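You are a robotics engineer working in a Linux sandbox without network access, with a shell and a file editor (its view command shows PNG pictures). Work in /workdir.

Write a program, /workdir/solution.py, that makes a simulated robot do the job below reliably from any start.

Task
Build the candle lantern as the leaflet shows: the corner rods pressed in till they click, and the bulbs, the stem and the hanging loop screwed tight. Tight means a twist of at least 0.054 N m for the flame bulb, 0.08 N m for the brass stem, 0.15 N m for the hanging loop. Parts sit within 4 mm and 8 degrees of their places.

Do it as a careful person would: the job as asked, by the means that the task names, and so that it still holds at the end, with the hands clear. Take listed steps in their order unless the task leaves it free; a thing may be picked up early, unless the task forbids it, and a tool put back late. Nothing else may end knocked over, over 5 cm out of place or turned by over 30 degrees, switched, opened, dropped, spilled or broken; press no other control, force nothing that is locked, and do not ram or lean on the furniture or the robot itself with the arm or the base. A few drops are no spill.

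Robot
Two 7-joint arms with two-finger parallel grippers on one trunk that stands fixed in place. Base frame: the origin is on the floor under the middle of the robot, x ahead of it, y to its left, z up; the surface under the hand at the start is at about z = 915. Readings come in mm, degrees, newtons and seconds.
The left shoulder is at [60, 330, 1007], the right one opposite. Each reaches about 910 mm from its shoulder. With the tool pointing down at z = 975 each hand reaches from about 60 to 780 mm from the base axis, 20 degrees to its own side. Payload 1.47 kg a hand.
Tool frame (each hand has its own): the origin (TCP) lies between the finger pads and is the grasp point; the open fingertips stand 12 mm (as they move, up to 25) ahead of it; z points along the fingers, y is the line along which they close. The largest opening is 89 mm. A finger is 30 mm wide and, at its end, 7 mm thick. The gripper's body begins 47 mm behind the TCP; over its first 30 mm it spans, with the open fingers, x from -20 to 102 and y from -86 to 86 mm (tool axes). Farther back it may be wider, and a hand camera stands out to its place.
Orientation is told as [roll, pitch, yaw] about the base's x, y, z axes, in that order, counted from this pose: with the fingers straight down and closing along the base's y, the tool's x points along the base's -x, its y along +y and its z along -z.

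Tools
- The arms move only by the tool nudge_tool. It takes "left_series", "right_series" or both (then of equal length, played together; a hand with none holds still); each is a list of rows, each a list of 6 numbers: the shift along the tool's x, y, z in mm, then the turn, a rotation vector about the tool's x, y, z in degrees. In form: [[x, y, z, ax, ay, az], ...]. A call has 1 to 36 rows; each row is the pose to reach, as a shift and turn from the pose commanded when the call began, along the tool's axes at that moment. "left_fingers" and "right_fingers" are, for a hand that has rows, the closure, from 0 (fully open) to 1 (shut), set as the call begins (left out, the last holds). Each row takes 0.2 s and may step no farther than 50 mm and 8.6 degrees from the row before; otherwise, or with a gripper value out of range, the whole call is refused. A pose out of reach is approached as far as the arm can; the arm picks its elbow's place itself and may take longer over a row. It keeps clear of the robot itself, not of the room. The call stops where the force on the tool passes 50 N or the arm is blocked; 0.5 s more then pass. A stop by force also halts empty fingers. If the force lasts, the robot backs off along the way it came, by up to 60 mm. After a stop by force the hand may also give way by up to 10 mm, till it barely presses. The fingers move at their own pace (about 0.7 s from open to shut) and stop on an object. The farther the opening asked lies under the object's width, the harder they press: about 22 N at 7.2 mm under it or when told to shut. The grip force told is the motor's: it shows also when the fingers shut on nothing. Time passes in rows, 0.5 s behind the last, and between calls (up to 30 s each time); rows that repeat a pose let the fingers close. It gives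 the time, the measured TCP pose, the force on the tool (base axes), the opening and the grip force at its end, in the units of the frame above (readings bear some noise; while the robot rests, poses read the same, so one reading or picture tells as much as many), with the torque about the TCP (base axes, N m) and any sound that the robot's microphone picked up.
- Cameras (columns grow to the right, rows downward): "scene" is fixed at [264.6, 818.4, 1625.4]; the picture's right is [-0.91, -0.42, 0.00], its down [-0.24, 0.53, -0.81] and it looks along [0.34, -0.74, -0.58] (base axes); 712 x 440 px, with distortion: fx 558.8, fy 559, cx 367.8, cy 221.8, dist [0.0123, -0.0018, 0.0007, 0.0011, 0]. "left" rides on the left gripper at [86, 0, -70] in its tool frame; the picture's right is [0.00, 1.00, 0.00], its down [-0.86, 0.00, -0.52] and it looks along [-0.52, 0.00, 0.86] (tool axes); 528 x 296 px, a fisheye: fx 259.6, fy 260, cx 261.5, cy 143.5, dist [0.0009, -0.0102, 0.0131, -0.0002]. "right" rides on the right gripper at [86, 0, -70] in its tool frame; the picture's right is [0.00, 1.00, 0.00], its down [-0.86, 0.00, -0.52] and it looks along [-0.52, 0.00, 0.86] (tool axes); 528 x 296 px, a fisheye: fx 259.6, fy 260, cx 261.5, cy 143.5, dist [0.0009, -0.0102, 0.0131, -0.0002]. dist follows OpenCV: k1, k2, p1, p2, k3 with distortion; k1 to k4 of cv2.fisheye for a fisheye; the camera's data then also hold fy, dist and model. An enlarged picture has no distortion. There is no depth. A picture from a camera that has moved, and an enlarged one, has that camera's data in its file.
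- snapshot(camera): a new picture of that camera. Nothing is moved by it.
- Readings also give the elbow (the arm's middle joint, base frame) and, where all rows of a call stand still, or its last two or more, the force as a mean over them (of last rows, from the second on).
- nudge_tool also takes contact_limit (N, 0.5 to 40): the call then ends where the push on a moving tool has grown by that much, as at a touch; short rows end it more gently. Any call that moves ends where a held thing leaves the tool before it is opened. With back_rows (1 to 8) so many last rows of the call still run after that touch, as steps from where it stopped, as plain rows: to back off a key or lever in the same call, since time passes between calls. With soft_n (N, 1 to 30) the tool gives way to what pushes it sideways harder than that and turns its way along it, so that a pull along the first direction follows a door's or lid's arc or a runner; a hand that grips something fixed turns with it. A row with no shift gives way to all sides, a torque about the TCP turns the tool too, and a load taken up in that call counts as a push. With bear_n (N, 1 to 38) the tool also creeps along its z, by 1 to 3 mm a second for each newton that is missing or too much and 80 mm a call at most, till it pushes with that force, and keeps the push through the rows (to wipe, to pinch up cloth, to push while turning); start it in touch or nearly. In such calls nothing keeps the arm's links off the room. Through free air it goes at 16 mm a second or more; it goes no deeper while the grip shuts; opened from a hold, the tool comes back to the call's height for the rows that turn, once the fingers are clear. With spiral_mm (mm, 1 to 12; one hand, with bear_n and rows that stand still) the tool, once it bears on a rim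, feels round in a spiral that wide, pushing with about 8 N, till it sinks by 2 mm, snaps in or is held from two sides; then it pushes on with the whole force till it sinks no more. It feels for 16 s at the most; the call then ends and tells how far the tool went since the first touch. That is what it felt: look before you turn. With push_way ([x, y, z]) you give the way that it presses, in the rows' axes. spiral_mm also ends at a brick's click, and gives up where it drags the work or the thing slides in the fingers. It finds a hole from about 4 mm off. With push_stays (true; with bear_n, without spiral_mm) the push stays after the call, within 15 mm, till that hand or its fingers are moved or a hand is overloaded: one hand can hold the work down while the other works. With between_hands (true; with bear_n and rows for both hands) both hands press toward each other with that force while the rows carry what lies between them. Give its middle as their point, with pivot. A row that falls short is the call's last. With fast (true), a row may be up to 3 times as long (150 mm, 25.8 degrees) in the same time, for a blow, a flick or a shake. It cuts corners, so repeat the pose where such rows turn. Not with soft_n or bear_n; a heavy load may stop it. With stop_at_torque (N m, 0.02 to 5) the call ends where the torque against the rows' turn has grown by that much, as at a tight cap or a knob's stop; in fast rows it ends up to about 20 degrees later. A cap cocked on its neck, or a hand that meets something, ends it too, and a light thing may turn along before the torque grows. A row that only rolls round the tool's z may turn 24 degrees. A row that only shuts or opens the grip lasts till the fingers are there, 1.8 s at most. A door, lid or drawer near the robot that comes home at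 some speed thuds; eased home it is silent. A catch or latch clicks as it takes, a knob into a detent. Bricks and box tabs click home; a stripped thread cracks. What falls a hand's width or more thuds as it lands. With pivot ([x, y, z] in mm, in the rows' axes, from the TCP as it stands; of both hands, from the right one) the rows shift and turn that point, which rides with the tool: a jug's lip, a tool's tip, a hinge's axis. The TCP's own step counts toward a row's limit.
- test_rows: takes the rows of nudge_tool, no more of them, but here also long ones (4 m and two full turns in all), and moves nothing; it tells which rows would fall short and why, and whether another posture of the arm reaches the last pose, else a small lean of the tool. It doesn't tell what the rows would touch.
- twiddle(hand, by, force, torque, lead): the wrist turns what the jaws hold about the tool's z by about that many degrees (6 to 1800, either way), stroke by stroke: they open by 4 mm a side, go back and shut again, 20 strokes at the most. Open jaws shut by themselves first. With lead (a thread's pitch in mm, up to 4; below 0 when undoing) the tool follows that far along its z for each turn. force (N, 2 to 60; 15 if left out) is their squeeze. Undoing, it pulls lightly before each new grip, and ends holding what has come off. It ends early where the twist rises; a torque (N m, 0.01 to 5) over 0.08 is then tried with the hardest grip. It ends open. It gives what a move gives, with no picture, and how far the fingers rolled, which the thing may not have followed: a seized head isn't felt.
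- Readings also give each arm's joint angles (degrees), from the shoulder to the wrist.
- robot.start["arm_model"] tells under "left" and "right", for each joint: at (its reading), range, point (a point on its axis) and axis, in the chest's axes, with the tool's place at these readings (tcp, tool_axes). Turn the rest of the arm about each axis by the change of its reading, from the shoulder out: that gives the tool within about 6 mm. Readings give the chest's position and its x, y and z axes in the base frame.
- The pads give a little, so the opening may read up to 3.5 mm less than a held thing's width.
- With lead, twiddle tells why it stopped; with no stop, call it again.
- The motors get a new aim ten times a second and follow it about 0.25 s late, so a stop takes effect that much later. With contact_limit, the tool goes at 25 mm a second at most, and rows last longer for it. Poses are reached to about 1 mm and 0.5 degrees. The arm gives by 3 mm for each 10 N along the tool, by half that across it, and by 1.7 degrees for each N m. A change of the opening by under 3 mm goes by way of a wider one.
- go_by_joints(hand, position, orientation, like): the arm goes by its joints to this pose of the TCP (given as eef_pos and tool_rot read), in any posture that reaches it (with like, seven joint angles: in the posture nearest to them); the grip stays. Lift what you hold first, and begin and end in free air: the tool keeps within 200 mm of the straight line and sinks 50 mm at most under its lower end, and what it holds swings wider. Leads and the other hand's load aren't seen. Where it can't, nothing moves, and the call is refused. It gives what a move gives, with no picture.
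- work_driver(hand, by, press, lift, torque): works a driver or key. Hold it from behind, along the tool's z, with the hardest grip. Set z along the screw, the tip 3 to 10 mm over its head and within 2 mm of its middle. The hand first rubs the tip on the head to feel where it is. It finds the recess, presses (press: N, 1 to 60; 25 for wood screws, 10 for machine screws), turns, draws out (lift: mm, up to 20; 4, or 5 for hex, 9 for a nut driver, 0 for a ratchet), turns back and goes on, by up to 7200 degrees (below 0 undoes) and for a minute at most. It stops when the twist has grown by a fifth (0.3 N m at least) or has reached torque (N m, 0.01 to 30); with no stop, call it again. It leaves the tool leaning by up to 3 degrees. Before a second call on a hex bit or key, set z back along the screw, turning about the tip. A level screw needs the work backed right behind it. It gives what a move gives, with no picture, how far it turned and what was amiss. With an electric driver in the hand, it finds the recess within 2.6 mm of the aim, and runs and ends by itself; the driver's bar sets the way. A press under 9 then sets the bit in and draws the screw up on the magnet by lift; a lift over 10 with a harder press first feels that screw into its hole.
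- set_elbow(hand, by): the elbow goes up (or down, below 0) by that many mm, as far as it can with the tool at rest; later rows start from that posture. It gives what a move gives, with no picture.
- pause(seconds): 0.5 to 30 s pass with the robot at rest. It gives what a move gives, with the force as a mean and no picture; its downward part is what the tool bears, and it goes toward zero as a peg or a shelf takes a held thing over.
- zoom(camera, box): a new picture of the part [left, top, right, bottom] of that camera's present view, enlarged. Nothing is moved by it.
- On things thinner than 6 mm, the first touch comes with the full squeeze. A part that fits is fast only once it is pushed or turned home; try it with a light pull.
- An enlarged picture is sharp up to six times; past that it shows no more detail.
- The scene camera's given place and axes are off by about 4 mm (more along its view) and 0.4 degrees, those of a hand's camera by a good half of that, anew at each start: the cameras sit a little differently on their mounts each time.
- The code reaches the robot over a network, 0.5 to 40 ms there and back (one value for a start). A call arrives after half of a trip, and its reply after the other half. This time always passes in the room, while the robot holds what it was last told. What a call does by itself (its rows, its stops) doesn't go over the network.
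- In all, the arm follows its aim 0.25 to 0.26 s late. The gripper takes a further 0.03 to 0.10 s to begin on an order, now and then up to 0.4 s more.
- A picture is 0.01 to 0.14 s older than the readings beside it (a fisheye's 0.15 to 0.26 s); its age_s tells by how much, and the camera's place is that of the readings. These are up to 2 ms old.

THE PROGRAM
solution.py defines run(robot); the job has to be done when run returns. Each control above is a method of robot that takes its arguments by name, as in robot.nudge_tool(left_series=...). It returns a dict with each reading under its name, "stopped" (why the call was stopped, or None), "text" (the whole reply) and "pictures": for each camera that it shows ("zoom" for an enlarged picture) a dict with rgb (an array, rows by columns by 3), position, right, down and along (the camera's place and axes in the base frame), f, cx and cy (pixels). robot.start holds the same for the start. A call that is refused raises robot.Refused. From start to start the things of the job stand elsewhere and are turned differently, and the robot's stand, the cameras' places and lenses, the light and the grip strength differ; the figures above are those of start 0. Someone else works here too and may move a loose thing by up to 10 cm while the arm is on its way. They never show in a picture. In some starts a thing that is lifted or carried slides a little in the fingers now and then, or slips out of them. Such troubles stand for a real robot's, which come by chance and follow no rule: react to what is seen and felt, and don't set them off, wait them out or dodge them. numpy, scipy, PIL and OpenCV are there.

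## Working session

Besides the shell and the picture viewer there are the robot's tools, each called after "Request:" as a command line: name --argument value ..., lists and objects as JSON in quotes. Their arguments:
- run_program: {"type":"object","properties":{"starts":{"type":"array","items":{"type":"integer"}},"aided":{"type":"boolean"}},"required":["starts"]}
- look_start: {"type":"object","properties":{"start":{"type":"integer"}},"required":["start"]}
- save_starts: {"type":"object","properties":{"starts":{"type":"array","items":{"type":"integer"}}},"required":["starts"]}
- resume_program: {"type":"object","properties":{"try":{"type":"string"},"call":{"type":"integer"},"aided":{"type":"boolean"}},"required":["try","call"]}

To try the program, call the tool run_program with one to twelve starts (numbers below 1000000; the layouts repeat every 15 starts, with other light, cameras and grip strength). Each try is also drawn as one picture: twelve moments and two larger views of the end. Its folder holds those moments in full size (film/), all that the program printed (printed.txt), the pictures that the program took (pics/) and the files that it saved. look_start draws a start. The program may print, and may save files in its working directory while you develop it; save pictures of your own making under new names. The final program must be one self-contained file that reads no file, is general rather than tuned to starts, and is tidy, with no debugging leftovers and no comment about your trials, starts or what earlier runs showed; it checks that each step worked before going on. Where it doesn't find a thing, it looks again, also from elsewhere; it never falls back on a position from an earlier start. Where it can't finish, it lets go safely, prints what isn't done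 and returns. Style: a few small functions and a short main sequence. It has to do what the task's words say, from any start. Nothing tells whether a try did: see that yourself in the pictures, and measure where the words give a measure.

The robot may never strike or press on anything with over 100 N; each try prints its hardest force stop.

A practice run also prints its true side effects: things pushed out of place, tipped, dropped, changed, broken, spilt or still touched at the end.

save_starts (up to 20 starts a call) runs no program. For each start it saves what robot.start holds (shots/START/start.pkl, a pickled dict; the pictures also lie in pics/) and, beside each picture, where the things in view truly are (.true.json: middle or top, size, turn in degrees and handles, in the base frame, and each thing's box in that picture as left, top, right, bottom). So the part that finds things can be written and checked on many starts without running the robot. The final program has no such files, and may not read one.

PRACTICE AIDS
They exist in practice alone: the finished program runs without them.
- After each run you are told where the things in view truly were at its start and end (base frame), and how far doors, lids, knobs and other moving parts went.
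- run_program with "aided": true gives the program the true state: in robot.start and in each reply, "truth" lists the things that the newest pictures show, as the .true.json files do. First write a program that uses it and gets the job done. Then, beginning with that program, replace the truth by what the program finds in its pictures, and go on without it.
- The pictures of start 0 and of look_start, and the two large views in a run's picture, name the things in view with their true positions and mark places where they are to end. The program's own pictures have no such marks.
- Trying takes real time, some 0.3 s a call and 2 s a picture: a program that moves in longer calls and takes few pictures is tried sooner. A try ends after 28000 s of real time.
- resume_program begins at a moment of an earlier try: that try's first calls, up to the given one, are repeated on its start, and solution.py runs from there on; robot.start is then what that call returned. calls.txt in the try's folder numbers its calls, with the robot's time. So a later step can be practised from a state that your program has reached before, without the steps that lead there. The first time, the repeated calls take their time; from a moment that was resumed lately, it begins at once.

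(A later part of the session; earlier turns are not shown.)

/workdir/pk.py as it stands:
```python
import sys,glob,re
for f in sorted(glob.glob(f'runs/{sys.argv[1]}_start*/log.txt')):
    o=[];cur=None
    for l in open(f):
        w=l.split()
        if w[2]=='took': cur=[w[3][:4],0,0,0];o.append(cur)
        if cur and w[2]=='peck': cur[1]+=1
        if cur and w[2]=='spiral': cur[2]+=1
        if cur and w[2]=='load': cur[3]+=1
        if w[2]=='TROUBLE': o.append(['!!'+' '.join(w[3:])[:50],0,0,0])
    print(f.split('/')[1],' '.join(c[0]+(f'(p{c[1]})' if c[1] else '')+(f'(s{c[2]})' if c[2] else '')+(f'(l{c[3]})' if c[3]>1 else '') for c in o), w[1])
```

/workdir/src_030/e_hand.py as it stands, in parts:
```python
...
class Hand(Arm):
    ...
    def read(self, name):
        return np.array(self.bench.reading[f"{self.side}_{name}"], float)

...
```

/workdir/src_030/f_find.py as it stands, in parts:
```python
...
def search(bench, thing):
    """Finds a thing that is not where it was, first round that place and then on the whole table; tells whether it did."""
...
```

Request:
run_program --starts '[53,54,55,56,57,58,59,49]' --aided true

```text
start 53: the program ran to its end; ended at 2304 s after 1145 calls; force stops 0; side effects: none; picture: runs/030_start53/film.png
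truly, at the start (base frame, mm): lantern base middle [623.0, 223.0, 951.0], turned 85.0 degrees; brass spacer middle [403.0, 149.0, 926.0], turned 55.0 degrees; candle arm cross middle [657.0, 496.0, 945.0], turned -55.0 degrees; candle sleeve middle [330.0, -148.0, 937.0], turned -152.0 degrees; candle sleeve middle [298.0, 109.0, 937.0], turned -21.0 degrees; candle sleeve middle [767.0, 0.0, 937.0], turned -148.0 degrees; candle sleeve middle [485.0, -174.0, 937.0], turned 137.0 degrees; arched top frame middle [441.0, 512.0, 945.0], turned -26.0 degrees; brass rosette middle [350.0, 230.0, 919.0], turned -51.0 degrees; flame bulb middle [345.0, 151.0, 944.0], turned -131.0 degrees; corner rod middle [614.0, 13.0, 1004.0], turned 178.0 degrees; flame bulb middle [503.0, 14.0, 944.0], turned -130.0 degrees; corner rod middle [613.0, -37.0, 1004.0], turned 178.0 degrees; flame bulb middle [697.0, -77.0, 944.0], turned 85.0 degrees; corner rod middle [611.0, -87.0, 1004.0], turned 178.0 degrees; flame bulb middle [504.0, -71.0, 944.0], turned -66.0 degrees
truly, at the end (base frame, mm): lantern base middle [545.0, 150.0, 951.0], turned 41.0 degrees; brass spacer middle [546.0, 149.0, 935.0], turned 31.0 degrees; candle arm cross middle [545.0, 150.0, 976.0], turned -142.0 degrees; candle sleeve middle [517.0, 186.0, 983.0], turned -109.0 degrees; candle sleeve middle [581.0, 178.0, 983.0], turned 4.0 degrees; candle sleeve middle [574.0, 114.0, 983.0], turned -140.0 degrees; candle sleeve middle [508.0, 121.0, 983.0], turned 140.0 degrees; arched top frame middle [545.0, 149.0, 1111.0], turned -139.0 degrees; brass rosette middle [544.0, 101.0, 928.0], turned 120.0 degrees; flame bulb middle [573.0, 114.0, 1024.0], turned 56.0 degrees; corner rod middle [638.0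, 143.0, 1012.0], turned 177.0 degrees; flame bulb middle [517.0, 186.0, 1024.0], turned 71.0 degrees; corner rod middle [452.0, 156.0, 1012.0], turned -170.0 degrees; flame bulb middle [509.0, 122.0, 1024.0], turned -83.0 degrees; corner rod middle [538.0, 56.0, 1012.0], turned 138.0 degrees; flame bulb middle [581.0, 178.0, 1024.0], turned 156.0 degrees
Trying again: the spacer slipped out of the fingers.
Trying again: the rod slipped out of the fingers.
Trying again: no hand can take the rod to its place.
Trying again: no hand can take the rod to its place.
Trying again: no hand can take the rod to its place.
Trying again: the rod is not where it was.
Trying again: no hand can take the rod to its place.
Trying again: no hand can take the rod to its place.
Trying again: no hand can take the rod to its place.
Trying again: no hand can take the rod to its place.
Trying again: no hand can take the rod to its place.
Trying again: no hand can take the rod to its place.
Trying again: no hand can take the rod to its place.
Trying again: the top frame slipped out of the fingers.
Trying again: the rosette slipped out of the fingers.
Trying again: no rosette was found.
Trying again: no rosette was found.
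Trying again: no rosette was found.
Trying again: no rosette was found.
Trying again: no rosette was found.
Trying again: no rosette was found.
Gave up: no rosette was found. Not done: rosette, loop.

start 54: the program ran to its end; ended at 1474 s after 775 calls; force stops 0; side effects: none; picture: runs/030_start54/film.png
truly, at the start (base frame, mm): lantern base middle [579.0, -24.0, 951.0], turned -102.0 degrees; brass spacer middle [662.0, 141.0, 926.0], turned -27.0 degrees; candle arm cross middle [666.0, 260.0, 945.0], turned -75.0 degrees; candle sleeve middle [350.0, -245.0, 937.0], turned 68.0 degrees; candle sleeve middle [551.0, -327.0, 937.0], turned -145.0 degrees; candle sleeve middle [430.0, -110.0, 937.0], turned -114.0 degrees; candle sleeve middle [342.0, -400.0, 937.0], turned 151.0 degrees; arched top frame middle [451.0, 268.0, 945.0], turned -151.0 degrees; brass rosette middle [358.0, -84.0, 919.0], turned -165.0 degrees; flame bulb middle [742.0, 39.0, 944.0], turned 72.0 degrees; corner rod middle [688.0, -165.0, 1004.0], turned 169.0 degrees; flame bulb middle [495.0, -362.0, 944.0], turned 28.0 degrees; corner rod middle [678.0, -214.0, 1004.0], turned 169.0 degrees; flame bulb middle [497.0, 122.0, 944.0], turned 25.0 degrees; corner rod middle [669.0, -264.0, 1004.0], turned 169.0 degrees; flame bulb middle [562.0, -238.0, 944.0], turned -63.0 degrees
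truly, at the end (base frame, mm): lantern base middle [479.0, -25.0, 951.0], turned -120.0 degrees; brass spacer middle [480.0, -24.0, 935.0], turned 113.0 degrees; candle arm cross middle [480.0, -25.0, 976.0], turned -120.0 degrees; candle sleeve middle [519.0, -48.0, 983.0], turned 82.0 degrees; candle sleeve middle [440.0, -2.0, 983.0], turned -127.0 degrees; candle sleeve middle [502.0, 15.0, 983.0], turned -135.0 degrees; candle sleeve middle [457.0, -64.0, 983.0], turned -158.0 degrees; arched top frame middle [479.0, -26.0, 1111.0], turned 150.0 degrees; brass rosette middle [480.0, -25.0, 1145.0], turned -173.0 degrees; flame bulb middle [457.0, -65.0, 1024.0], turned 159.0 degrees; corner rod middle [504.0, -115.0, 1012.0], turned -178.0 degrees; flame bulb middle [440.0, -2.0, 1024.0], turned -105.0 degrees; corner rod middle [569.0, 0.0, 1012.0], turned 166.0 degrees; flame bulb middle [520.0, -48.0, 1024.0], turned -171.0 degrees; corner rod middle [389.0, -50.0, 1012.0], turned 156.0 degrees; flame bulb middle [502.0, 15.0, 1024.0], turned 118.0 degrees
Trying again: the spacer slipped out of the fingers.
Trying again: the stem slipped out of the fingers.
Trying again: the stem slipped out of the fingers.
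The lantern is built.

start 55: the program ran to its end; ended at 2158 s after 1304 calls; force stops 0; side effects: lantern sleeve1 on the floor; picture: runs/030_start55/film.png
truly, at the start (base frame, mm): lantern base middle [625.0, 37.0, 951.0], turned -73.0 degrees; brass spacer middle [533.0, 184.0, 926.0], turned 138.0 degrees; candle arm cross middle [712.0, 309.0, 945.0], turned 5.0 degrees; candle sleeve middle [790.0, -2.0, 937.0], turned -108.0 degrees; candle sleeve middle [540.0, -129.0, 937.0], turned -50.0 degrees; candle sleeve middle [493.0, -363.0, 937.0], turned -31.0 degrees; candle sleeve middle [454.0, -44.0, 937.0], turned -156.0 degrees; arched top frame middle [530.0, 344.0, 945.0], turned -159.0 degrees; brass rosette middle [768.0, 63.0, 919.0], turned -142.0 degrees; flame bulb middle [473.0, 53.0, 944.0], turned 64.0 degrees; corner rod middle [622.0, -157.0, 1004.0], turned -176.0 degrees; flame bulb middle [809.0, -131.0, 944.0], turned 58.0 degrees; corner rod middle [625.0, -207.0, 1004.0], turned -176.0 degrees; flame bulb middle [550.0, -288.0, 944.0], turned 155.0 degrees; corner rod middle [628.0, -257.0, 1004.0], turned -176.0 degrees; flame bulb middle [382.0, 43.0, 944.0], turned 8.0 degrees
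truly, at the end (base frame, mm): lantern base middle [391.0, 151.0, 951.0], turned 0.0 degrees; brass spacer middle [391.0, 151.0, 935.0], turned 157.0 degrees; candle arm cross middle [391.0, 151.0, 976.0], turned -92.0 degrees; candle sleeve middle [392.0, 196.0, 983.0], turned -98.0 degrees; candle sleeve middle [222.0, 292.0, 11.0], turned 157.0 degrees; candle sleeve middle [390.0, 105.0, 983.0], turned 25.0 degrees; candle sleeve middle [345.0, 153.0, 983.0], turned -126.0 degrees; arched top frame middle [530.0, 344.0, 945.0], turned -159.0 degrees; brass rosette middle [410.0, -85.0, 919.0], turned 83.0 degrees; flame bulb middle [473.0, 53.0, 944.0], turned 64.0 degrees; corner rod middle [622.0, -157.0, 1004.0], turned -176.0 degrees; flame bulb middle [809.0, -131.0, 944.0], turned 58.0 degrees; corner rod middle [625.0, -207.0, 1004.0], turned -176.0 degrees; flame bulb middle [550.0, -288.0, 944.0], turned 155.0 degrees; corner rod middle [628.0, -257.0, 1004.0], turned -176.0 degrees; flame bulb middle [382.0, 43.0, 944.0], turned 8.0 degrees
Trying again: the sleeve slipped out of the fingers.
Trying again: the sleeve is not where it was.
Trying again: no hand can take the sleeve to its place.
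Trying again: no hand can take the sleeve to its place.
Trying again: no hand can take the sleeve to its place.
Trying again: no hand can take the sleeve to its place.
Trying again: no sleeve was found.
Trying again: no sleeve was found.
Trying again: no sleeve was found.
Gave up: no hand can take the sleeve to its place. Not done: sleeve, bulb, bulb, bulb, bulb, rod, rod, rod, rod, stem, top frame, rosette, loop.

start 56: the program ran to its end; ended at 1374 s after 724 calls; force stops 0; side effects: none; picture: runs/030_start56/film.png
truly, at the start (base frame, mm): lantern base middle [455.0, 135.0, 951.0], turned 80.0 degrees; brass spacer middle [671.0, 159.0, 926.0], turned -173.0 degrees; candle arm cross middle [661.0, 357.0, 945.0], turned -2.0 degrees; candle sleeve middle [347.0, 4.0, 937.0], turned 71.0 degrees; candle sleeve middle [499.0, 6.0, 937.0], turned 12.0 degrees; candle sleeve middle [578.0, 102.0, 937.0], turned 97.0 degrees; candle sleeve middle [475.0, -255.0, 937.0], turned 162.0 degrees; arched top frame middle [471.0, 398.0, 945.0], turned 165.0 degrees; brass rosette middle [744.0, 128.0, 919.0], turned -133.0 degrees; flame bulb middle [326.0, -89.0, 944.0], turned -9.0 degrees; corner rod middle [658.0, -15.0, 1004.0], turned 162.0 degrees; flame bulb middle [682.0, 212.0, 944.0], turned 170.0 degrees; corner rod middle [642.0, -62.0, 1004.0], turned 162.0 degrees; flame bulb middle [332.0, -205.0, 944.0], turned 58.0 degrees; corner rod middle [627.0, -110.0, 1004.0], turned 162.0 degrees; flame bulb middle [514.0, -91.0, 944.0], turned 177.0 degrees
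truly, at the end (base frame, mm): lantern base middle [455.0, 134.0, 951.0], turned 80.0 degrees; brass spacer middle [456.0, 135.0, 935.0], turned -111.0 degrees; candle arm cross middle [455.0, 135.0, 976.0], turned 80.0 degrees; candle sleeve middle [447.0, 90.0, 983.0], turned 73.0 degrees; candle sleeve middle [500.0, 127.0, 983.0], turned 23.0 degrees; candle sleeve middle [463.0, 180.0, 983.0], turned 111.0 degrees; candle sleeve middle [410.0, 142.0, 983.0], turned -148.0 degrees; arched top frame middle [455.0, 134.0, 1111.0], turned 170.0 degrees; brass rosette middle [455.0, 134.0, 1145.0], turned -156.0 degrees; flame bulb middle [500.0, 127.0, 1024.0], turned -158.0 degrees; corner rod middle [531.0, 188.0, 1012.0], turned -179.0 degrees; flame bulb middle [447.0, 89.0, 1024.0], turned -20.0 degrees; corner rod middle [401.0, 211.0, 1012.0], turned -174.0 degrees; flame bulb middle [463.0, 180.0, 1024.0], turned -86.0 degrees; corner rod middle [509.0, 58.0, 1012.0], turned 159.0 degrees; flame bulb middle [410.0, 143.0, 1024.0], turned 23.0 degrees
Trying again: the cross slipped out of the fingers.
Trying again: the top frame slipped out of the fingers.
The lantern is built.

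start 57: the program ran to its end; ended at 1435 s after 733 calls; force stops 0; side effects: none; picture: runs/030_start57/film.png
truly, at the start (base frame, mm): lantern base middle [514.0, 94.0, 951.0], turned -102.0 degrees; brass spacer middle [603.0, 231.0, 926.0], turned -118.0 degrees; candle arm cross middle [659.0, 379.0, 945.0], turned 70.0 degrees; candle sleeve middle [355.0, -264.0, 937.0], turned 145.0 degrees; candle sleeve middle [344.0, 144.0, 937.0], turned 84.0 degrees; candle sleeve middle [732.0, 88.0, 937.0], turned 10.0 degrees; candle sleeve middle [518.0, -258.0, 937.0], turned 84.0 degrees; arched top frame middle [405.0, 339.0, 945.0], turned -163.0 degrees; brass rosette middle [539.0, 229.0, 919.0], turned 166.0 degrees; flame bulb middle [513.0, -323.0, 944.0], turned -161.0 degrees; corner rod middle [626.0, -44.0, 1004.0], turned 179.0 degrees; flame bulb middle [333.0, -35.0, 944.0], turned 141.0 degrees; corner rod middle [625.0, -93.0, 1004.0], turned 179.0 degrees; flame bulb middle [521.0, -181.0, 944.0], turned 66.0 degrees; corner rod middle [623.0, -143.0, 1004.0], turned 179.0 degrees; flame bulb middle [512.0, -127.0, 944.0], turned 67.0 degrees
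truly, at the end (base frame, mm): lantern base middle [514.0, 94.0, 951.0], turned -102.0 degrees; brass spacer middle [513.0, 94.0, 935.0], turned -26.0 degrees; candle arm cross middle [514.0, 94.0, 976.0], turned -15.0 degrees; candle sleeve middle [502.0, 50.0, 983.0], turned 159.0 degrees; candle sleeve middle [470.0, 106.0, 983.0], turned 68.0 degrees; candle sleeve middle [526.0, 139.0, 983.0], turned 2.0 degrees; candle sleeve middle [559.0, 82.0, 983.0], turned 151.0 degrees; arched top frame middle [514.0, 95.0, 1111.0], turned 78.0 degrees; brass rosette middle [514.0, 94.0, 1145.0], turned 153.0 degrees; flame bulb middle [502.0, 49.0, 1024.0], turned 59.0 degrees; corner rod middle [592.0, 145.0, 1012.0], turned -166.0 degrees; flame bulb middle [470.0, 106.0, 1024.0], turned -42.0 degrees; corner rod middle [463.0, 172.0, 1012.0], turned -176.0 degrees; flame bulb middle [559.0, 82.0, 1024.0], turned -109.0 degrees; corner rod middle [565.0, 16.0, 1012.0], turned 157.0 degrees; flame bulb middle [526.0, 138.0, 1024.0], turned -74.0 degrees
Trying again: the cross slipped out of the fingers.
Trying again: the fingers did not close on the top frame.
Trying again: the top frame is not where it was.
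Trying again: the top frame slipped out of the fingers.
The lantern is built.

start 58: the program ran to its end; ended at 2275 s after 1206 calls; force stops 0; side effects: none; picture: runs/030_start58/film.png
truly, at the start (base frame, mm): lantern base middle [521.0, 26.0, 951.0], turned -91.0 degrees; brass spacer middle [360.0, 22.0, 926.0], turned -153.0 degrees; candle arm cross middle [617.0, 262.0, 945.0], turned -131.0 degrees; candle sleeve middle [515.0, -142.0, 937.0], turned -89.0 degrees; candle sleeve middle [451.0, -352.0, 937.0], turned 160.0 degrees; candle sleeve middle [749.0, -125.0, 937.0], turned -35.0 degrees; candle sleeve middle [521.0, -360.0, 937.0], turned 125.0 degrees; arched top frame middle [421.0, 209.0, 945.0], turned 84.0 degrees; brass rosette middle [667.0, 9.0, 919.0], turned -40.0 degrees; flame bulb middle [546.0, -184.0, 944.0], turned 109.0 degrees; corner rod middle [635.0, -108.0, 1004.0], turned 180.0 degrees; flame bulb middle [335.0, -219.0, 944.0], turned 49.0 degrees; corner rod middle [635.0, -158.0, 1004.0], turned 180.0 degrees; flame bulb middle [502.0, -260.0, 944.0], turned 171.0 degrees; corner rod middle [635.0, -208.0, 1004.0], turned 180.0 degrees; flame bulb middle [799.0, -123.0, 944.0], turned -173.0 degrees
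truly, at the end (base frame, mm): lantern base middle [485.0, 35.0, 951.0], turned -93.0 degrees; brass spacer middle [486.0, 35.0, 935.0], turned 152.0 degrees; candle arm cross middle [485.0, 35.0, 976.0], turned -94.0 degrees; candle sleeve middle [439.0, 38.0, 983.0], turned -16.0 degrees; candle sleeve middle [531.0, 32.0, 983.0], turned -94.0 degrees; candle sleeve middle [482.0, -11.0, 983.0], turned 4.0 degrees; candle sleeve middle [488.0, 80.0, 983.0], turned 173.0 degrees; arched top frame middle [486.0, 35.0, 1111.0], turned 87.0 degrees; brass rosette middle [485.0, 36.0, 1145.0], turned -47.0 degrees; flame bulb middle [531.0, 32.0, 1024.0], turned -91.0 degrees; corner rod middle [423.0, 105.0, 1012.0], turned -152.0 degrees; flame bulb middle [439.0, 38.0, 1024.0], turned -106.0 degrees; corner rod middle [555.0, 97.0, 1012.0], turned 129.0 degrees; flame bulb middle [488.0, 81.0, 1024.0], turned 22.0 degrees; corner rod middle [416.0, -27.0, 1012.0], turned 161.0 degrees; flame bulb middle [482.0, -11.0, 1024.0], turned 76.0 degrees
Trying again: the spacer slipped out of the fingers.
Trying again: the rod slipped out of the fingers.
Trying again: no hand can take the rod to its place.
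Trying again: no hand can take the rod to its place.
Trying again: no hand can take the rod to its place.
Trying again: no hand can take the rod to its place.
Trying again: no hand can take the rod to its place.
Trying again: the rod is not where it was.
Trying again: the loop slipped out of the fingers.
The lantern is built.

start 59: the program ran to its end; ended at 1360 s after 696 calls; force stops 0; side effects: none; picture: runs/030_start59/film.png
truly, at the start (base frame, mm): lantern base middle [550.0, 71.0, 951.0], turned -92.0 degrees; brass spacer middle [711.0, 120.0, 926.0], turned 63.0 degrees; candle arm cross middle [676.0, 231.0, 945.0], turned 83.0 degrees; candle sleeve middle [385.0, 17.0, 937.0], turned 176.0 degrees; candle sleeve middle [671.0, 54.0, 937.0], turned -48.0 degrees; candle sleeve middle [424.0, -72.0, 937.0], turned 62.0 degrees; candle sleeve middle [543.0, -252.0, 937.0], turned -174.0 degrees; arched top frame middle [416.0, 332.0, 945.0], turned -148.0 degrees; brass rosette middle [325.0, -145.0, 919.0], turned -152.0 degrees; flame bulb middle [572.0, -138.0, 944.0], turned -71.0 degrees; corner rod middle [645.0, -119.0, 1004.0], turned 179.0 degrees; flame bulb middle [726.0, -148.0, 944.0], turned -40.0 degrees; corner rod middle [644.0, -169.0, 1004.0], turned 179.0 degrees; flame bulb middle [521.0, -193.0, 944.0], turned -31.0 degrees; corner rod middle [643.0, -219.0, 1004.0], turned 179.0 degrees; flame bulb middle [433.0, 142.0, 944.0], turned 17.0 degrees
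truly, at the end (base frame, mm): lantern base middle [484.0, 35.0, 951.0], turned -92.0 degrees; brass spacer middle [485.0, 35.0, 935.0], turned 66.0 degrees; candle arm cross middle [484.0, 34.0, 976.0], turned 87.0 degrees; candle sleeve middle [439.0, 36.0, 983.0], turned 155.0 degrees; candle sleeve middle [482.0, -11.0, 983.0], turned -61.0 degrees; candle sleeve middle [530.0, 33.0, 983.0], turned 101.0 degrees; candle sleeve middle [487.0, 80.0, 983.0], turned 174.0 degrees; arched top frame middle [484.0, 34.0, 1111.0], turned 178.0 degrees; brass rosette middle [485.0, 35.0, 1145.0], turned -131.0 degrees; flame bulb middle [530.0, 32.0, 1024.0], turned -11.0 degrees; corner rod middle [553.0, 98.0, 1012.0], turned -168.0 degrees; flame bulb middle [482.0, -12.0, 1024.0], turned 135.0 degrees; corner rod middle [421.0, 103.0, 1012.0], turned 164.0 degrees; flame bulb middle [486.0, 80.0, 1024.0], turned 165.0 degrees; corner rod middle [548.0, -34.0, 1012.0], turned 147.0 degrees; flame bulb middle [438.0, 36.0, 1024.0], turned 152.0 degrees
Trying again: the rod slipped out of the fingers.
Trying again: the stem slipped out of the fingers.
The lantern is built.

start 49: the program ran to its end; ended at 2357 s after 1093 calls; force stops 0; side effects: none; picture: runs/030_start49/film.png
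truly, at the start (base frame, mm): lantern base middle [522.0, 114.0, 951.0], turned 168.0 degrees; brass spacer middle [604.0, 253.0, 926.0], turned -86.0 degrees; candle arm cross middle [614.0, 398.0, 945.0], turned -88.0 degrees; candle sleeve middle [482.0, 259.0, 937.0], turned -160.0 degrees; candle sleeve middle [346.0, -26.0, 937.0], turned -31.0 degrees; candle sleeve middle [371.0, 95.0, 937.0], turned -177.0 degrees; candle sleeve middle [755.0, -180.0, 937.0], turned -163.0 degrees; arched top frame middle [420.0, 412.0, 945.0], turned -140.0 degrees; brass rosette middle [332.0, 218.0, 919.0], turned 140.0 degrees; flame bulb middle [713.0, 78.0, 944.0], turned -175.0 degrees; corner rod middle [631.0, -52.0, 1004.0], turned 180.0 degrees; flame bulb middle [305.0, 97.0, 944.0], turned 147.0 degrees; corner rod middle [630.0, -102.0, 1004.0], turned 180.0 degrees; flame bulb middle [324.0, -113.0, 944.0], turned 94.0 degrees; corner rod middle [630.0, -152.0, 1004.0], turned 180.0 degrees; flame bulb middle [529.0, -104.0, 944.0], turned 23.0 degrees
truly, at the end (base frame, mm): lantern base middle [523.0, 114.0, 951.0], turned 168.0 degrees; brass spacer middle [522.0, 114.0, 935.0], turned -78.0 degrees; candle arm cross middle [523.0, 114.0, 976.0], turned -15.0 degrees; candle sleeve middle [567.0, 103.0, 983.0], turned -168.0 degrees; candle sleeve middle [511.0, 70.0, 984.0], turned -29.0 degrees; candle sleeve middle [479.0, 126.0, 984.0], turned -168.0 degrees; candle sleeve middle [535.0, 159.0, 983.0], turned -138.0 degrees; arched top frame middle [487.0, 160.0, 1015.0], turned -153.0 degrees; brass rosette middle [332.0, 218.0, 919.0], turned 140.0 degrees; flame bulb middle [536.0, 159.0, 1024.0], turned 5.0 degrees; corner rod middle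 [601.0, 165.0, 1012.0], turned -157.0 degrees; flame bulb middle [480.0, 126.0, 1025.0], turned -18.0 degrees; corner rod middle [472.0, 192.0, 1012.0], turned -178.0 degrees; flame bulb middle [512.0, 70.0, 1025.0], turned -56.0 degrees; corner rod middle [573.0, 36.0, 1012.0], turned 153.0 degrees; flame bulb middle [568.0, 103.0, 1024.0], turned -137.0 degrees
Trying again: the cross slipped out of the fingers.
Trying again: the cross slipped out of the fingers.
Trying again: the top frame slipped out of the fingers.
Trying again: the top frame is not where it was.
Trying again: the top frame is not where it was.
Trying again: the top frame is not where it was.
Trying again: the top frame is not where it was.
Trying again: the top frame is not where it was.
Trying again: the top frame is not where it was.
Gave up: the top frame is not where it was. Not done: top frame, rosette, loop.
```

```bash
cd /workdir; python3 pk.py 030; for s in 53 58; do echo == $s; grep -n "TESTDROP\|TROUBLE\|inspect\|seen\|left the tool\|plan rod\|room rod\|set down" runs/030_start$s/log.txt | cut -c1-260; done
```

```text
030_start49 loop spac cros !!the cross slipped out of the fingers cros !!the cross slipped out of the fingers cros slee slee slee slee bulb bulb bulb bulb rod rod rod rod stem top !!the top frame slipped out of the fingers !!the top frame is not where it was !!the top frame is not where it was !!the top frame is not where it was !!the top frame is not where it was !!the top frame is not where it was !!the top frame is not where it was !!the top frame is not where it was 2350s
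030_start53 base loop spac !!the spacer slipped out of the fingers spac cros slee slee slee slee bulb bulb bulb bulb rod !!the rod slipped out of the fingers !!no hand can take the rod to its place !!no hand can take the rod to its place !!no hand can take the rod to its place rod !!the rod is not where it was rod rod !!no hand can take the rod to its place !!no hand can take the rod to its place !!no hand can take the rod to its place !!no hand can take the rod to its place !!no hand can take the rod to its place !!no hand can take the rod to its place !!no hand can take the rod to its place rod stem top !!the top frame slipped out of the fingers top rose !!the rosette slipped out of the fingers !!no rosette was found !!no rosette was found !!no rosette was found !!no rosette was found !!no rosette was found !!no rosette was found !!no rosette was found 2294s
030_start54 base rose loop spac !!the spacer slipped out of the fingers spac spac cros slee slee slee slee bulb bulb bulb bulb rod rod rod rod stem !!the stem slipped out of the fingers stem !!the stem slipped out of the fingers stem top rose loop 1470s
030_start55 base rose spac cros slee !!the sleeve slipped out of the fingers slee !!the sleeve is not where it was slee slee !!no hand can take the sleeve to its place !!no hand can take the sleeve to its place !!no hand can take the sleeve to its place !!no hand can take the sleeve to its place !!no sleeve was found !!no sleeve was found !!no sleeve was found !!no hand can take the sleeve to its place 2144s
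030_start56 rose loop spac cros !!the cross slipped out of the fingers cros slee slee slee slee bulb bulb bulb bulb rod rod rod rod stem top !!the top frame slipped out of the fingers top rose loop 1367s
030_start57 rose spac cros !!the cross slipped out of the fingers cros slee slee slee slee bulb bulb bulb bulb rod rod rod rod stem(p3) !!the fingers did not close on the top frame !!the top frame is not where it was top !!the top frame slipped out of the fingers top rose(s1) loop 1429s
030_start58 base loop spac !!the spacer slipped out of the fingers spac cros slee slee slee slee bulb bulb bulb bulb rose rod !!the rod slipped out of the fingers !!no hand can take the rod to its place !!no hand can take the rod to its place !!no hand can take the rod to its place !!no hand can take the rod to its place !!no hand can take the rod to its place rod rod !!the rod is not where it was rod rod stem top rose loop !!the loop slipped out of the fingers loop(p1) 2268s
030_start59 base spac cros slee slee slee slee bulb bulb bulb bulb rod !!the rod slipped out of the fingers rod rod rod rod stem !!the stem slipped out of the fingers stem top rose loop 1354s
== 53
11:61 124s inspect sleeve <767.5,-0.0,0.0 y0.9 l0.0> 20 <766.7,0.7,0.3 y1.0 l1.2> 0.63
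16:73 143s set down base <545.3,149.5,0.4 y-49.0 l0.1> [-5.6 1.9 2.1]
24:92 172s set down loop <349.7,15.7,-0.0 y83.8 l0.3> [-0.5 0.2 -1]
31:107 195s TESTDROP spacer lift <404.0,149.3,45.3 y4.4 l0.1> [[[403 150 926] 0]]
32:108 196s TROUBLE the spacer slipped out of the fingers
33:116 206s inspect spacer <403.3,149.2,0.0 y4.4 l0.0> 45.3 <403.5,149.8,-0.1 y4.7 l0.3> 0.89
145:345 767s plan rod 30.8 right 60 0 <609.3,-136.3,7.5 y-2.1 l0.0>
149:357 792s TESTDROP rod 0.5 <645.6,15.5,89.8 y1.4 l12.9> [[[612 15 1005] 2] [[613 -37 1004] 0] [[611 -87 1004] 0]]
150:358 793s TROUBLE the rod slipped out of the fingers
151:373 816s seen [[0.56 536 134 0] [0.63 616 -82 0] [0.51 609 -13 0] [1.21 581 -100 90] [0.78 579 -92 90] [1.09 581 -81 90]]
152:378 830s inspect rod <580.9,-18.1,6.3 y-90.0 l90.0> 20 <586.8,-28.5,17.7 y79.0 l90.7> 1
153:382 840s inspect rod <580.9,0.5,5.9 y-89.7 l90.0> 20 <587.3,-4.2,16.0 y-100.2 l89.8> 0.91
154:383 842s room rod -1 238.9
155:383 842s plan rod -1 None 0 0 None
156:383 842s TROUBLE no hand can take the rod to its place
157:392 868s seen [[1.03 603 -32 0] [0.69 588 20 0] [0.55 570 -51 0] [1.04 582 -56 90] [0.86 579 -80 90] [0.88 581 -120 90]]
158:396 879s inspect rod <584.0,25.1,6.1 y-91.4 l90.0> 20 <590.1,37.3,4.3 y83.3 l90.1> 0.95
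159:396 879s room rod -1 199.9
160:396 879s plan rod -1 None 0 0 None
161:396 879s TROUBLE no hand can take the rod to its place
162:405 907s seen [[0.8 600 20 0] [0.9 600 -28 0] [0.63 582 -17 0] [0.96 578 -34 90] [1.03 501 90 90] [1.14 580 -145 90]]
163:409 918s inspect rod <582.7,-63.4,4.1 y-91.7 l90.0> 20 <585.1,-64.9,32.4 y87.7 l101.7> 0.8
164:409 918s room rod -1 296.2
165:409 918s plan rod -1 None 0 0 None
166:409 918s TROUBLE no hand can take the rod to its place
167:418 943s seen [[0.87 623 -89 0] [0.84 597 -79 0] [0.64 622 -43 0] [0.86 582 -114 90] [0.96 574 -67 90] [0.95 573 -96 90]]
168:422 954s inspect rod <576.5,14.6,3.8 y-91.8 l90.0> 20 <586.9,0.3,34.0 y86.1 l93.0> 0.81
169:426 963s inspect rod <575.9,-14.4,3.3 y-91.9 l90.0> 20 <575.5,-21.2,13.8 y159.5 l90.2> 0.41
170:430 972s inspect rod <622.6,-88.7,0.0 y-4.6 l0.0> 20 <611.2,-86.7,7.2 y-5.1 l0.2> 0.87
171:430 972s plan rod 27.8 right 90 0 <611.2,-86.7,7.2 y-5.1 l0.2>
179:447 998s plan rod 30.4 right 60 0 <611.2,-86.4,7.5 y-2.1 l0.0>
181:449 1002s TROUBLE the rod is not where it was
182:458 1016s seen [[0.76 600 19 0] [0.68 595 -26 0] [0.63 581 24 0] [1.03 572 -136 90] [0.97 575 -31 90] [0.76 580 -92 90]]
183:462 1026s inspect rod <574.6,-54.3,3.3 y-91.8 l90.0> 20 <583.1,-54.7,0.3 y72.3 l90.1> 0.92
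184:462 1026s room rod -1 290.2
185:462 1026s plan rod 27.7 right 45 6 <613.0,-36.4,7.5 y-2.1 l0.0>
193:478 1059s room rod -1 289.9
194:478 1059s plan rod 27.5 left 345 6 <614.8,13.6,7.5 y-2.1 l0.0>
202:500 1094s room rod -1 289
203:500 1094s plan rod -1 None 0 0 None
204:500 1094s TROUBLE no hand can take the rod to its place
205:512 1121s seen [[0.39 497 -15 0] [0.53 599 -267 0] [0.47 576 -27 0] [1 575 -33 90] [1.07 576 -18 90] [0.98 574 -55 90]]
206:518 1134s inspect rod <575.7,63.3,2.0 y-89.9 l90.0> 20 <582.8,51.0,25.1 y121.8 l90.4> 0.84
207:524 1146s inspect rod <577.2,48.7,5.3 y-91.8 l90.0> 20 <584.9,45.2,5.9 y-99.1 l88.7> 0.78
208:530 1158s inspect rod <577.1,26.9,4.4 y-92.0 l90.0> 20 <585.3,33.4,29.6 y85.3 l95.9> 0.49
209:580 1227s seen [[1.37 523 -446 0] [1.2 637 138 0] [1.15 517 -421 0] [1.2 581 -85 90] [1.24 576 -73 90] [1.31 519 24 90]]
210:584 1252s inspect rod <523.5,-446.5,0.0 y-2.2 l0.0> 20 <504.6,-448.1,3.0 y0.7 l10.2> 0.31
211:593 1268s inspect rod <446.1,-13.2,3.4 y26.8 l90.0> 20 <445.8,-13.4,5.8 y130.1 l90.9> 0.69
212:593 1268s room rod -1 131.3
213:593 1268s plan rod -1 None 0 0 None
214:593 1268s TROUBLE no hand can take the rod to its place
215:604 1294s seen [[0.83 543 49 0] [0.81 495 108 0] [0.76 541 71 0] [1.18 579 -40 90] [1.16 578 -54 90] [1.19 525 26 90]]
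216:608 1305s inspect rod <451.9,-10.3,3.7 y26.8 l90.0> 20 <448.1,-12.4,4.9 y118.2 l90.2> 0.71
217:608 1305s room rod -1 130.2
218:608 1305s plan rod -1 None 0 0 None
219:608 1305s TROUBLE no hand can take the rod to its place
220:617 1329s seen [[0.82 495 108 0] [0.75 543 49 0] [0.69 538 132 0] [1.14 579 -36 90] [1.24 520 24 90] [1.18 485 103 90]]
221:621 1340s inspect rod <446.8,-12.8,3.6 y26.7 l90.0> 20 <446.3,-12.8,5.3 y-73.3 l90.5> 0.71
222:621 1340s room rod -1 131
223:621 1340s plan rod -1 None 0 0 None
224:621 1340s TROUBLE no hand can take the rod to its place
225:630 1364s seen [[0.79 495 108 0] [0.84 541 71 0] [0.72 542 134 0] [1.2 578 -40 90] [1.12 579 -15 90] [1.22 524 27 90]]
226:636 1377s inspect rod <451.5,-10.1,4.1 y26.9 l90.0> 20 <452.1,-10.3,6.1 y131.6 l90.8> 0.63
227:636 1377s room rod -1 127.4
228:636 1377s plan rod -1 None 0 0 None
229:636 1377s TROUBLE no hand can take the rod to its place
230:645 1401s seen [[0.82 542 69 0] [0.72 494 106 0] [0.71 538 130 0] [1.14 578 -37 90] [1.15 532 31 90] [1.08 579 -17 90]]
231:649 1412s inspect rod <459.7,-6.9,3.5 y27.3 l90.0> 20 <454.5,-8.7,4.1 y122.5 l90.4> 0.71
232:649 1412s room rod -1 125.5
233:649 1412s plan rod -1 None 0 0 None
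234:649 1412s TROUBLE no hand can take the rod to its place
235:658 1436s seen [[0.93 637 135 0] [0.75 541 70 0] [0.73 544 49 0] [1.07 576 -73 90] [0.91 524 21 90] [1.14 448 -78 90]]
236:663 1451s inspect rod <448.5,3.2,13.9 y-90.1 l90.0> 20 <453.8,6.0,15.9 y-0.3 l90.0> 0.49
237:667 1461s inspect rod <578.5,8.5,15.3 y-91.5 l90.0> 20 <588.4,22.2,35.1 y-70.3 l89.9> 0.77
238:667 1461s room rod -1 212.3
239:667 1461s plan rod -1 None 0 0 None
240:667 1461s TROUBLE no hand can take the rod to its place
241:674 1483s seen [[0.74 554 50 0] [0.67 576 45 0] [0.5 510 61 0] [1.2 583 -37 90] [0.89 552 51 90] [1.21 524 24 90]]
242:685 1501s inspect rod <595.6,64.2,4.6 y-150.8 l90.0> 20 <594.4,62.9,5.1 y-68.4 l89.9> 0.7
243:685 1501s room rod 22.7 128.9
244:685 1501s plan rod 22.7 left 178.6 -40 <594.4,62.9,5.9 y-68.4 l89.9>
271:741 1685s    ! nudge_tool heard: thud | stopped in row 13 (left hand): the held thing left the tool; the commanded pose is now the measured one
272:741 1685s TROUBLE the top frame slipped out of the fingers
273:749 1698s seen [[0.64 498 268 0] [0.71 510 269 0] [0.63 533 172 0]]
274:753 1710s inspect top frame <510.1,268.7,0.0 y-23.9 l0.0> 20 <508.1,268.8,24.1 y-24.1 l18.9> 0.56
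291:781 1759s TESTDROP rosette hover <545.7,147.7,267.0 y-4.1 l1.1> [[[544 101 928] 180]]
292:782 1760s TROUBLE the rosette slipped out of the fingers
293:788 1769s inspect rosette <545.7,148.9,226.0 y-4.1 l0.0> 41 <547.4,136.2,239.1 y-13.6 l38.2> 0.29
294:796 1785s seen []
295:835 1841s seen [[0.29 622 -212 0] [0.49 534 -443 0] [0.46 515 -434 0]]
297:874 1902s TROUBLE no rosette was found
299:917 1967s TROUBLE no rosette was found
301:958 2028s TROUBLE no rosette was found
303:1001 2093s TROUBLE no rosette was found
305:1050 2164s TROUBLE no rosette was found
307:1095 2228s TROUBLE no rosette was found
309:1140 2294s TROUBLE no rosette was found
== 58
15:63 131s set down base <485.5,35.0,0.3 y-3.1 l0.2> [0 0.1 -12.7]
23:82 160s set down loop <350.2,-161.3,0.1 y68.4 l0.3> [-0.8 -0.5 -0.6]
31:102 188s TESTDROP spacer 0.9 <473.0,34.7,95.6 y2.0 l0.1> [[[324 42 926] 0]]
32:103 189s TROUBLE the spacer slipped out of the fingers
33:111 200s inspect spacer <485.2,35.8,9.0 y2.0 l0.0> 64 <488.5,47.7,70.0 y8.8 l35.8> 0.26
34:121 218s seen [[0.51 604 -87 90] [0.31 343 39 90]]
35:164 280s seen [[1.68 323 42 0] [0.54 666 8 0] [0.69 559 -444 0] [0.44 615 262 90] [0.92 321 40 90] [0.57 661 4 90]]
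36:171 306s inspect spacer <323.4,41.6,0.0 y-1.6 l0.0> 20 <323.7,41.7,-0.1 y-1.2 l0.1> 0.96
151:460 930s set down rosette <540.7,305.6,0.2 y28.1 l0.3> [0.6 0.5 0.7]
154:463 933s plan rod 30.8 right 60 0 <636.3,-258.8,7.5 y0.1 l0.0>
158:475 954s TESTDROP rod lift <636.1,-259.1,53.4 y1.5 l0.6> [[[635 -108 1004] 0] [[635 -158 1004] 0] [[635 -208 1004] 0]]
161:481 961s    ! nudge_tool stopped in row 2 (right hand): the held thing left the tool; the commanded pose is now the measured one
162:481 961s TROUBLE the rod slipped out of the fingers
163:487 970s inspect rod <417.0,-27.8,14.7 y-17.7 l0.0> 20 <436.0,-52.7,10.6 y-13.9 l29.3> 0.25
164:493 985s seen [[0.61 516 97 0] [0.71 465 -20 0] [0.62 504 96 0] [1.1 412 30 90] [0.87 485 -40 90] [0.8 412 76 90]]
165:504 1002s inspect rod <416.2,111.9,3.7 y-92.9 l90.0> 20 <417.1,114.8,2.9 y-96.4 l89.4> 0.68
166:505 1006s room rod -1 78.8
167:505 1006s plan rod -1 None 0 0 None
168:505 1006s TROUBLE no hand can take the rod to its place
169:518 1034s seen [[0.74 467 42 0] [0.69 457 45 0] [0.77 466 5 0] [1.14 419 140 90] [1.19 414 44 90] [1.02 415 58 90]]
170:524 1048s inspect rod <409.8,-37.3,1.6 y86.8 l90.0> 20 <412.1,-36.2,7.4 y-84.7 l90.3> 0.81
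171:524 1048s room rod -1 76.5
172:524 1048s plan rod -1 None 0 0 None
173:524 1048s TROUBLE no hand can take the rod to its place
174:535 1077s seen [[0.84 465 7 0] [0.75 457 44 0] [0.69 494 64 0] [1.11 408 143 90] [1.3 413 24 90] [1.2 413 33 90]]
175:543 1092s inspect rod <408.3,-57.0,1.0 y86.9 l90.0> 20 <409.6,-42.1,4.0 y-147.3 l90.1> 0.76
176:543 1092s room rod -1 78.5
177:543 1092s plan rod -1 None 0 0 None
178:543 1092s TROUBLE no hand can take the rod to its place
179:556 1124s seen [[0.75 468 43 0] [0.77 459 39 0] [0.74 459 55 0] [1.07 412 143 90] [0.74 425 130 90] [0.77 456 125 90]]
180:564 1140s inspect rod <493.1,137.3,3.9 y176.2 l90.0> 20 <488.9,133.5,-2.8 y41.6 l90.1> 0.41
181:572 1154s inspect rod <530.6,91.7,4.6 y155.8 l90.0> 20 <523.5,111.0,25.9 y-18.1 l101.4> 0.31
182:580 1169s inspect rod <458.6,38.9,0.0 y-0.0 l0.0> 20 <470.4,49.7,0.9 y-0.0 l1.5> 0.36
183:588 1184s inspect rod <467.5,43.0,0.0 y-2.6 l0.0> 20 <479.2,73.6,-0.3 y-2.0 l28.4> 0.38
184:596 1198s inspect rod <458.6,55.0,0.0 y1.3 l0.0> 20 <470.3,57.3,-3.3 y-0.8 l1.9> 0.39
185:602 1211s inspect rod <500.0,97.1,7.9 y156.1 l90.0> 20 <503.5,111.5,31.1 y-19.5 l102.6> 0.32
186:649 1276s seen [[0.83 683 -450 0] [0.91 669 -453 0] [0.85 649 -451 0] [0.94 273 -444 90] [1.13 596 -252 90] [1.13 596 -221 90]]
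187:657 1305s inspect rod <596.4,-139.3,5.9 y-90.1 l90.0> 20 <595.7,-139.7,1.5 y-88.0 l78.7> 0.54
188:661 1315s inspect rod <596.8,-170.2,5.6 y-90.3 l90.0> 20 <607.6,-176.6,35.0 y84.7 l95.9> 0.52
189:667 1326s inspect rod <191.5,-444.9,8.1 y0.4 l90.0> 20 <205.6,-431.9,24.0 y-3.9 l81.4> 0.22
190:671 1336s inspect rod <669.4,-452.8,0.0 y1.8 l0.0> 20 <631.6,-415.1,-1.9 y5.1 l31.7> 0.35
191:675 1346s inspect rod <649.2,-450.8,0.0 y4.3 l0.0> 20 <609.1,-416.1,-0.8 y8.0 l31.4> 0.4
192:679 1356s inspect rod <682.5,-450.2,0.0 y-0.8 l0.0> 20 <641.0,-422.6,15.6 y5.2 l32.1> 0.44
193:679 1356s room rod -1 78.5
194:679 1356s plan rod -1 None 0 0 None
195:679 1356s TROUBLE no hand can take the rod to its place
196:693 1387s seen [[0.8 468 41 0] [0.67 458 37 0] [0.75 459 56 0] [1.19 409 143 90] [0.79 437 135 90] [0.73 420 129 90]]
197:701 1403s inspect rod <327.6,149.1,6.3 y-3.9 l90.0> 20 <338.0,148.7,4.4 y95.1 l90.0> 0.45
198:709 1418s inspect rod <468.0,41.3,0.0 y3.0 l0.0> 20 <475.9,37.0,0.5 y2.4 l6.3> 0.37
199:717 1432s inspect rod <357.5,153.8,5.7 y-13.3 l90.0> 20 <351.3,146.4,1.3 y0.4 l89.5> 0.4
200:725 1446s inspect rod <458.6,55.6,0.0 y-0.6 l0.0> 20 <469.3,56.7,0.4 y-0.5 l1.0> 0.38
201:733 1460s inspect rod <495.4,97.0,6.6 y157.1 l90.0> 20 <494.1,132.3,3.9 y3.4 l90.8> 0.52
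202:741 1475s inspect rod <458.2,37.1,0.0 y2.1 l0.0> 20 <429.1,40.0,-3.0 y0.9 l20.6> 0.34
203:782 1535s seen [[1.05 460 12 0] [0.99 465 2 0] [0.91 460 -16 0] [1.16 354 222 90] [1.09 598 -189 90] [1.08 600 -178 90]]
204:789 1567s inspect rod <345.5,140.5,9.6 y84.2 l90.0> 20 <345.8,141.1,11.4 y-93.5 l90.5> 0.47
205:794 1582s inspect rod <599.5,-107.6,4.7 y-90.9 l90.0> 20 <602.1,-114.8,20.7 y84.4 l91.4> 0.67
206:794 1582s room rod -1 259.3
207:794 1582s plan rod -1 None 0 0 None
208:794 1582s TROUBLE no hand can take the rod to its place
209:803 1610s seen [[1.13 630 -152 0] [0.99 631 -201 0] [0.62 641 -114 0] [0.99 602 -222 90] [0.97 601 -245 90] [0.98 601 -206 90]]
210:807 1620s inspect rod <629.8,-151.7,0.0 y8.3 l0.0> 20 <635.5,-159.9,8.4 y9.9 l0.5> 0.86
211:807 1620s plan rod 28.1 right 60 0 <635.5,-159.9,8.4 y9.9 l0.5>
219:828 1648s plan rod 30.8 right 60 0 <636.3,-208.8,7.5 y0.1 l0.0>
227:850 1674s plan rod 30.6 right 60 0 <636.2,-158.8,7.5 y0.1 l0.0>
229:852 1677s TROUBLE the rod is not where it was
230:861 1691s seen [[0.92 558 -40 0] [0.85 547 -43 0] [0.67 505 -32 0] [0.84 669 -189 90] [0.8 669 -211 90] [0.83 670 -173 90]]
231:867 1704s inspect rod <558.1,-39.9,0.0 y0.5 l0.0> 20 <548.1,-35.3,14.9 y0.2 l0.4> 0.9
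232:867 1704s plan rod 30.4 right 15 0 <636.2,-108.8,7.5 y0.1 l0.0>
240:888 1731s room rod 27.9 110.7
241:888 1731s plan rod 27.9 left 345 0 <548.1,-35.3,14.9 y0.2 l0.4>
255:923 1781s TESTDROP stem lift <636.2,-309.1,52.2 y0.8 l0.3> []
289:1008 1982s TESTDROP loop lift <351.4,-160.4,46.6 y68.7 l0.0> []
290:1009 1984s TROUBLE the loop slipped out of the fingers
291:1018 2000s inspect loop <349.8,-161.8,0.0 y68.7 l0.0> 46.6 <352.5,-160.5,-0.7 y70.9 l1.2> 0.82
```

```bash
cd /workdir; python3 - <<'EOF'
import glob,re
tot=0
for f in sorted(glob.glob('runs/0[123]*/log.txt')):
    L=open(f).read().split('\n');took=None;n=0;k0=0;test=False
    nt=sum(' took ' in l for l in L);tot+=nt
    for k,l in enumerate(L):
        if ' took ' in l: took=l;n+=1;k0=k;test=False
        if 'TESTDROP' in l: test=True
        if ('left the tool' in l) and took:
            print(f.split('/')[1],n,'/',nt,'TEST' if test else '',took[:60],'|',l[:14],re.search(r'row \d+',l)[0] if 'row' in l else '', 'thud' in l,'| since:',[x.split()[2] for x in L[k0+1:k]])
print(tot)
EOF
grep -n "slid?" runs/03*/log.txt runs/028*/log.txt | cut -c1-140 | head -40
```

```text
024_start56 20 / 20  454 963s took loop left 0 o 6.4 g 28 [-0.32 -0.15 46.4] | 1002 1559s     row 7 False | since: ['load', 'host', 'down', 'bear', 'peck', 'down', 'bear', 'peck', 'down', 'check', 'host', 'stroke', '!', 'stroke', 'twist', 'twist', 'twist', 'twist', 'twist', 'twist', 'twist', 'twist', 'twist', 'twist', 'twist', 'twist', '!', 'stroke', 'twist', 'twist', 'twist', 'twist', 'twist', 'twist', 'twist', 'twist', 'twist', 'twist', '!', 'stroke', 'twist', 'twist', 'twist', 'twist', 'twist', 'twist', 'twist', 'twist', 'twist', 'twist', '!', 'stroke', 'twist', 'twist', 'twist', 'twist', 'twist', 'twist', 'twist', 'twist', 'twist', 'twist',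 'stroke', 'tight', 'TROUBLE', 'host', 'stroke', '!', 'stroke', 'twist', 'twist', 'twist', 'twist', 'twist', 'twist', 'twist', 'twist', 'twist', 'twist', 'twist', 'twist']
024_start56 20 / 20  454 963s took loop left 0 o 6.4 g 28 [-0.32 -0.15 46.4] | 1002 1559s str row 7 False | since: ['load', 'host', 'down', 'bear', 'peck', 'down', 'bear', 'peck', 'down', 'check', 'host', 'stroke', '!', 'stroke', 'twist', 'twist', 'twist', 'twist', 'twist', 'twist', 'twist', 'twist', 'twist', 'twist', 'twist', 'twist', '!', 'stroke', 'twist', 'twist', 'twist', 'twist', 'twist', 'twist', 'twist', 'twist', 'twist', 'twist', '!', 'stroke', 'twist', 'twist', 'twist', 'twist', 'twist', 'twist', 'twist', 'twist', 'twist', 'twist', '!', 'stroke', 'twist', 'twist', 'twist', 'twist', 'twist', 'twist', 'twist', 'twist', 'twist', 'twist', 'stroke', 'tight', 'TROUBLE', 'host', 'stroke', '!', 'stroke', 'twist', 'twist', 'twist', 'twist', 'twist', 'twist', 'twist', 'twist', 'twist', 'twist', 'twist', 'twist', '!']
025_start64 2 / 11  75 142s took cross left 0 o 26 g 26.5 [-0.21 -0.56 42.7] | 77 144s    ! n row 2 False | since: ['TROUBLE']
028_start120 3 / 3  98 185s took cross left 0 o 26.1 g 20.2 [-0.15 -0.28 42.7] | 106 193s    !  row 1 False | since: ['load', 'host']
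028_start120 3 / 3  98 185s took cross left 0 o 26.1 g 20.2 [-0.15 -0.28 42.7] | 107 194s    !  row 1 False | since: ['load', 'host', '!']
028_start127 19 / 22  480 1028s took top frame left 0 o 28 g 24.4 [-0.45 -0.69 78. | 482 1031s    ! row 7 False | since: []
028_start127 19 / 22  480 1028s took top frame left 0 o 28 g 24.4 [-0.45 -0.69 78. | 482 1031s TROU row 7 False | since: ['!']
029_start45 2 / 2  73 151s took spacer left 0 o 29 g 25 [-0.38 -0.27 29.9] | 75 156s    ! n row 14 False | since: []
029_start50 20 / 23  481 1073s took top frame left 0 o 28.2 g 26.3 [0.12 -0.04 77 | 483 1075s    ! row 3 False | since: ['TROUBLE']
030_start53 20 / 22  739 1680s took top frame left 0 o 28.2 g 26.5 [0.5 0.23 77.5 | 741 1685s    ! row 13 True | since: []
030_start58 15 / 24 TEST 472 949s took rod right 0 o 12.1 g 20.9 [-0.57 0.73 124.7] | 481 961s    !  row 2 False | since: ['TESTDROP', 'load', 'host']
1207
runs/030_start49/log.txt:114:307 586s  slid? 0.89 0.96 [0.39 0.07 0.27 0.64 0.67 0]
runs/030_start53/log.txt:89:235 365s  slid? 0.64 0.94 [-2.27 -0.06 -2.1 -0.95 -0.21 -0.01]
runs/030_start54/log.txt:139:352 716s  slid? 0.86 0.91 [0.16 0.12 -0.42 -0.94 1.17 -0.01]
runs/030_start56/log.txt:102:281 483s  slid? 0.71 0.91 [4.1 0.08 -4.31 1.44 0.11 0]
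runs/030_start56/log.txt:216:553 1126s  slid? 0.86 0.92 [-0.71 -0.03 0.74 -0.13 0.84 0]
runs/030_start57/log.txt:229:563 1186s  slid? 0.82 0.87 [-0.43 0 0.52 -0.24 0.42 0.01]
runs/030_start58/log.txt:93:309 485s  slid? 0.91 0.96 [0.94 -0.11 0.09 0.92 0.63 0.01]
runs/030_start58/log.txt:256:928 1786s  slid? 0.83 0.92 [0.24 0.03 -6.91 0.2 0.98 0.01]
runs/030_start59/log.txt:74:186 295s  slid? 0.61 0.93 [-3.46 -0.1 -0.97 0.28 -0.05 0.01]
runs/030_start59/log.txt:87:218 396s  slid? 0.89 0.95 [0.57 -0.03 -0.25 0.71 0.79 0]
runs/028_start124/log.txt:191:418 982s  slid? 0.82 0.89 [0.33 0.01 -0.21 -0.1 0.74 0]
runs/028_start125/log.txt:182:435 981s  slid? 0.84 0.92 [0.81 -0.09 -0.5 -0.53 0.72 0.02]
runs/028_start126/log.txt:236:593 1348s  slid? 0.79 0.83 [0.24 -0.06 -0.38 -0.43 0.09 -0]
runs/028_start127/log.txt:97:277 475s  slid? 0.79 0.96 [-1.7 0.07 2.47 -2.91 0.38 0.01]
runs/028_start127/log.txt:123:335 672s  slid? 0.87 0.93 [0.91 -0.01 -0.29 -0.03 0.08 0]
```

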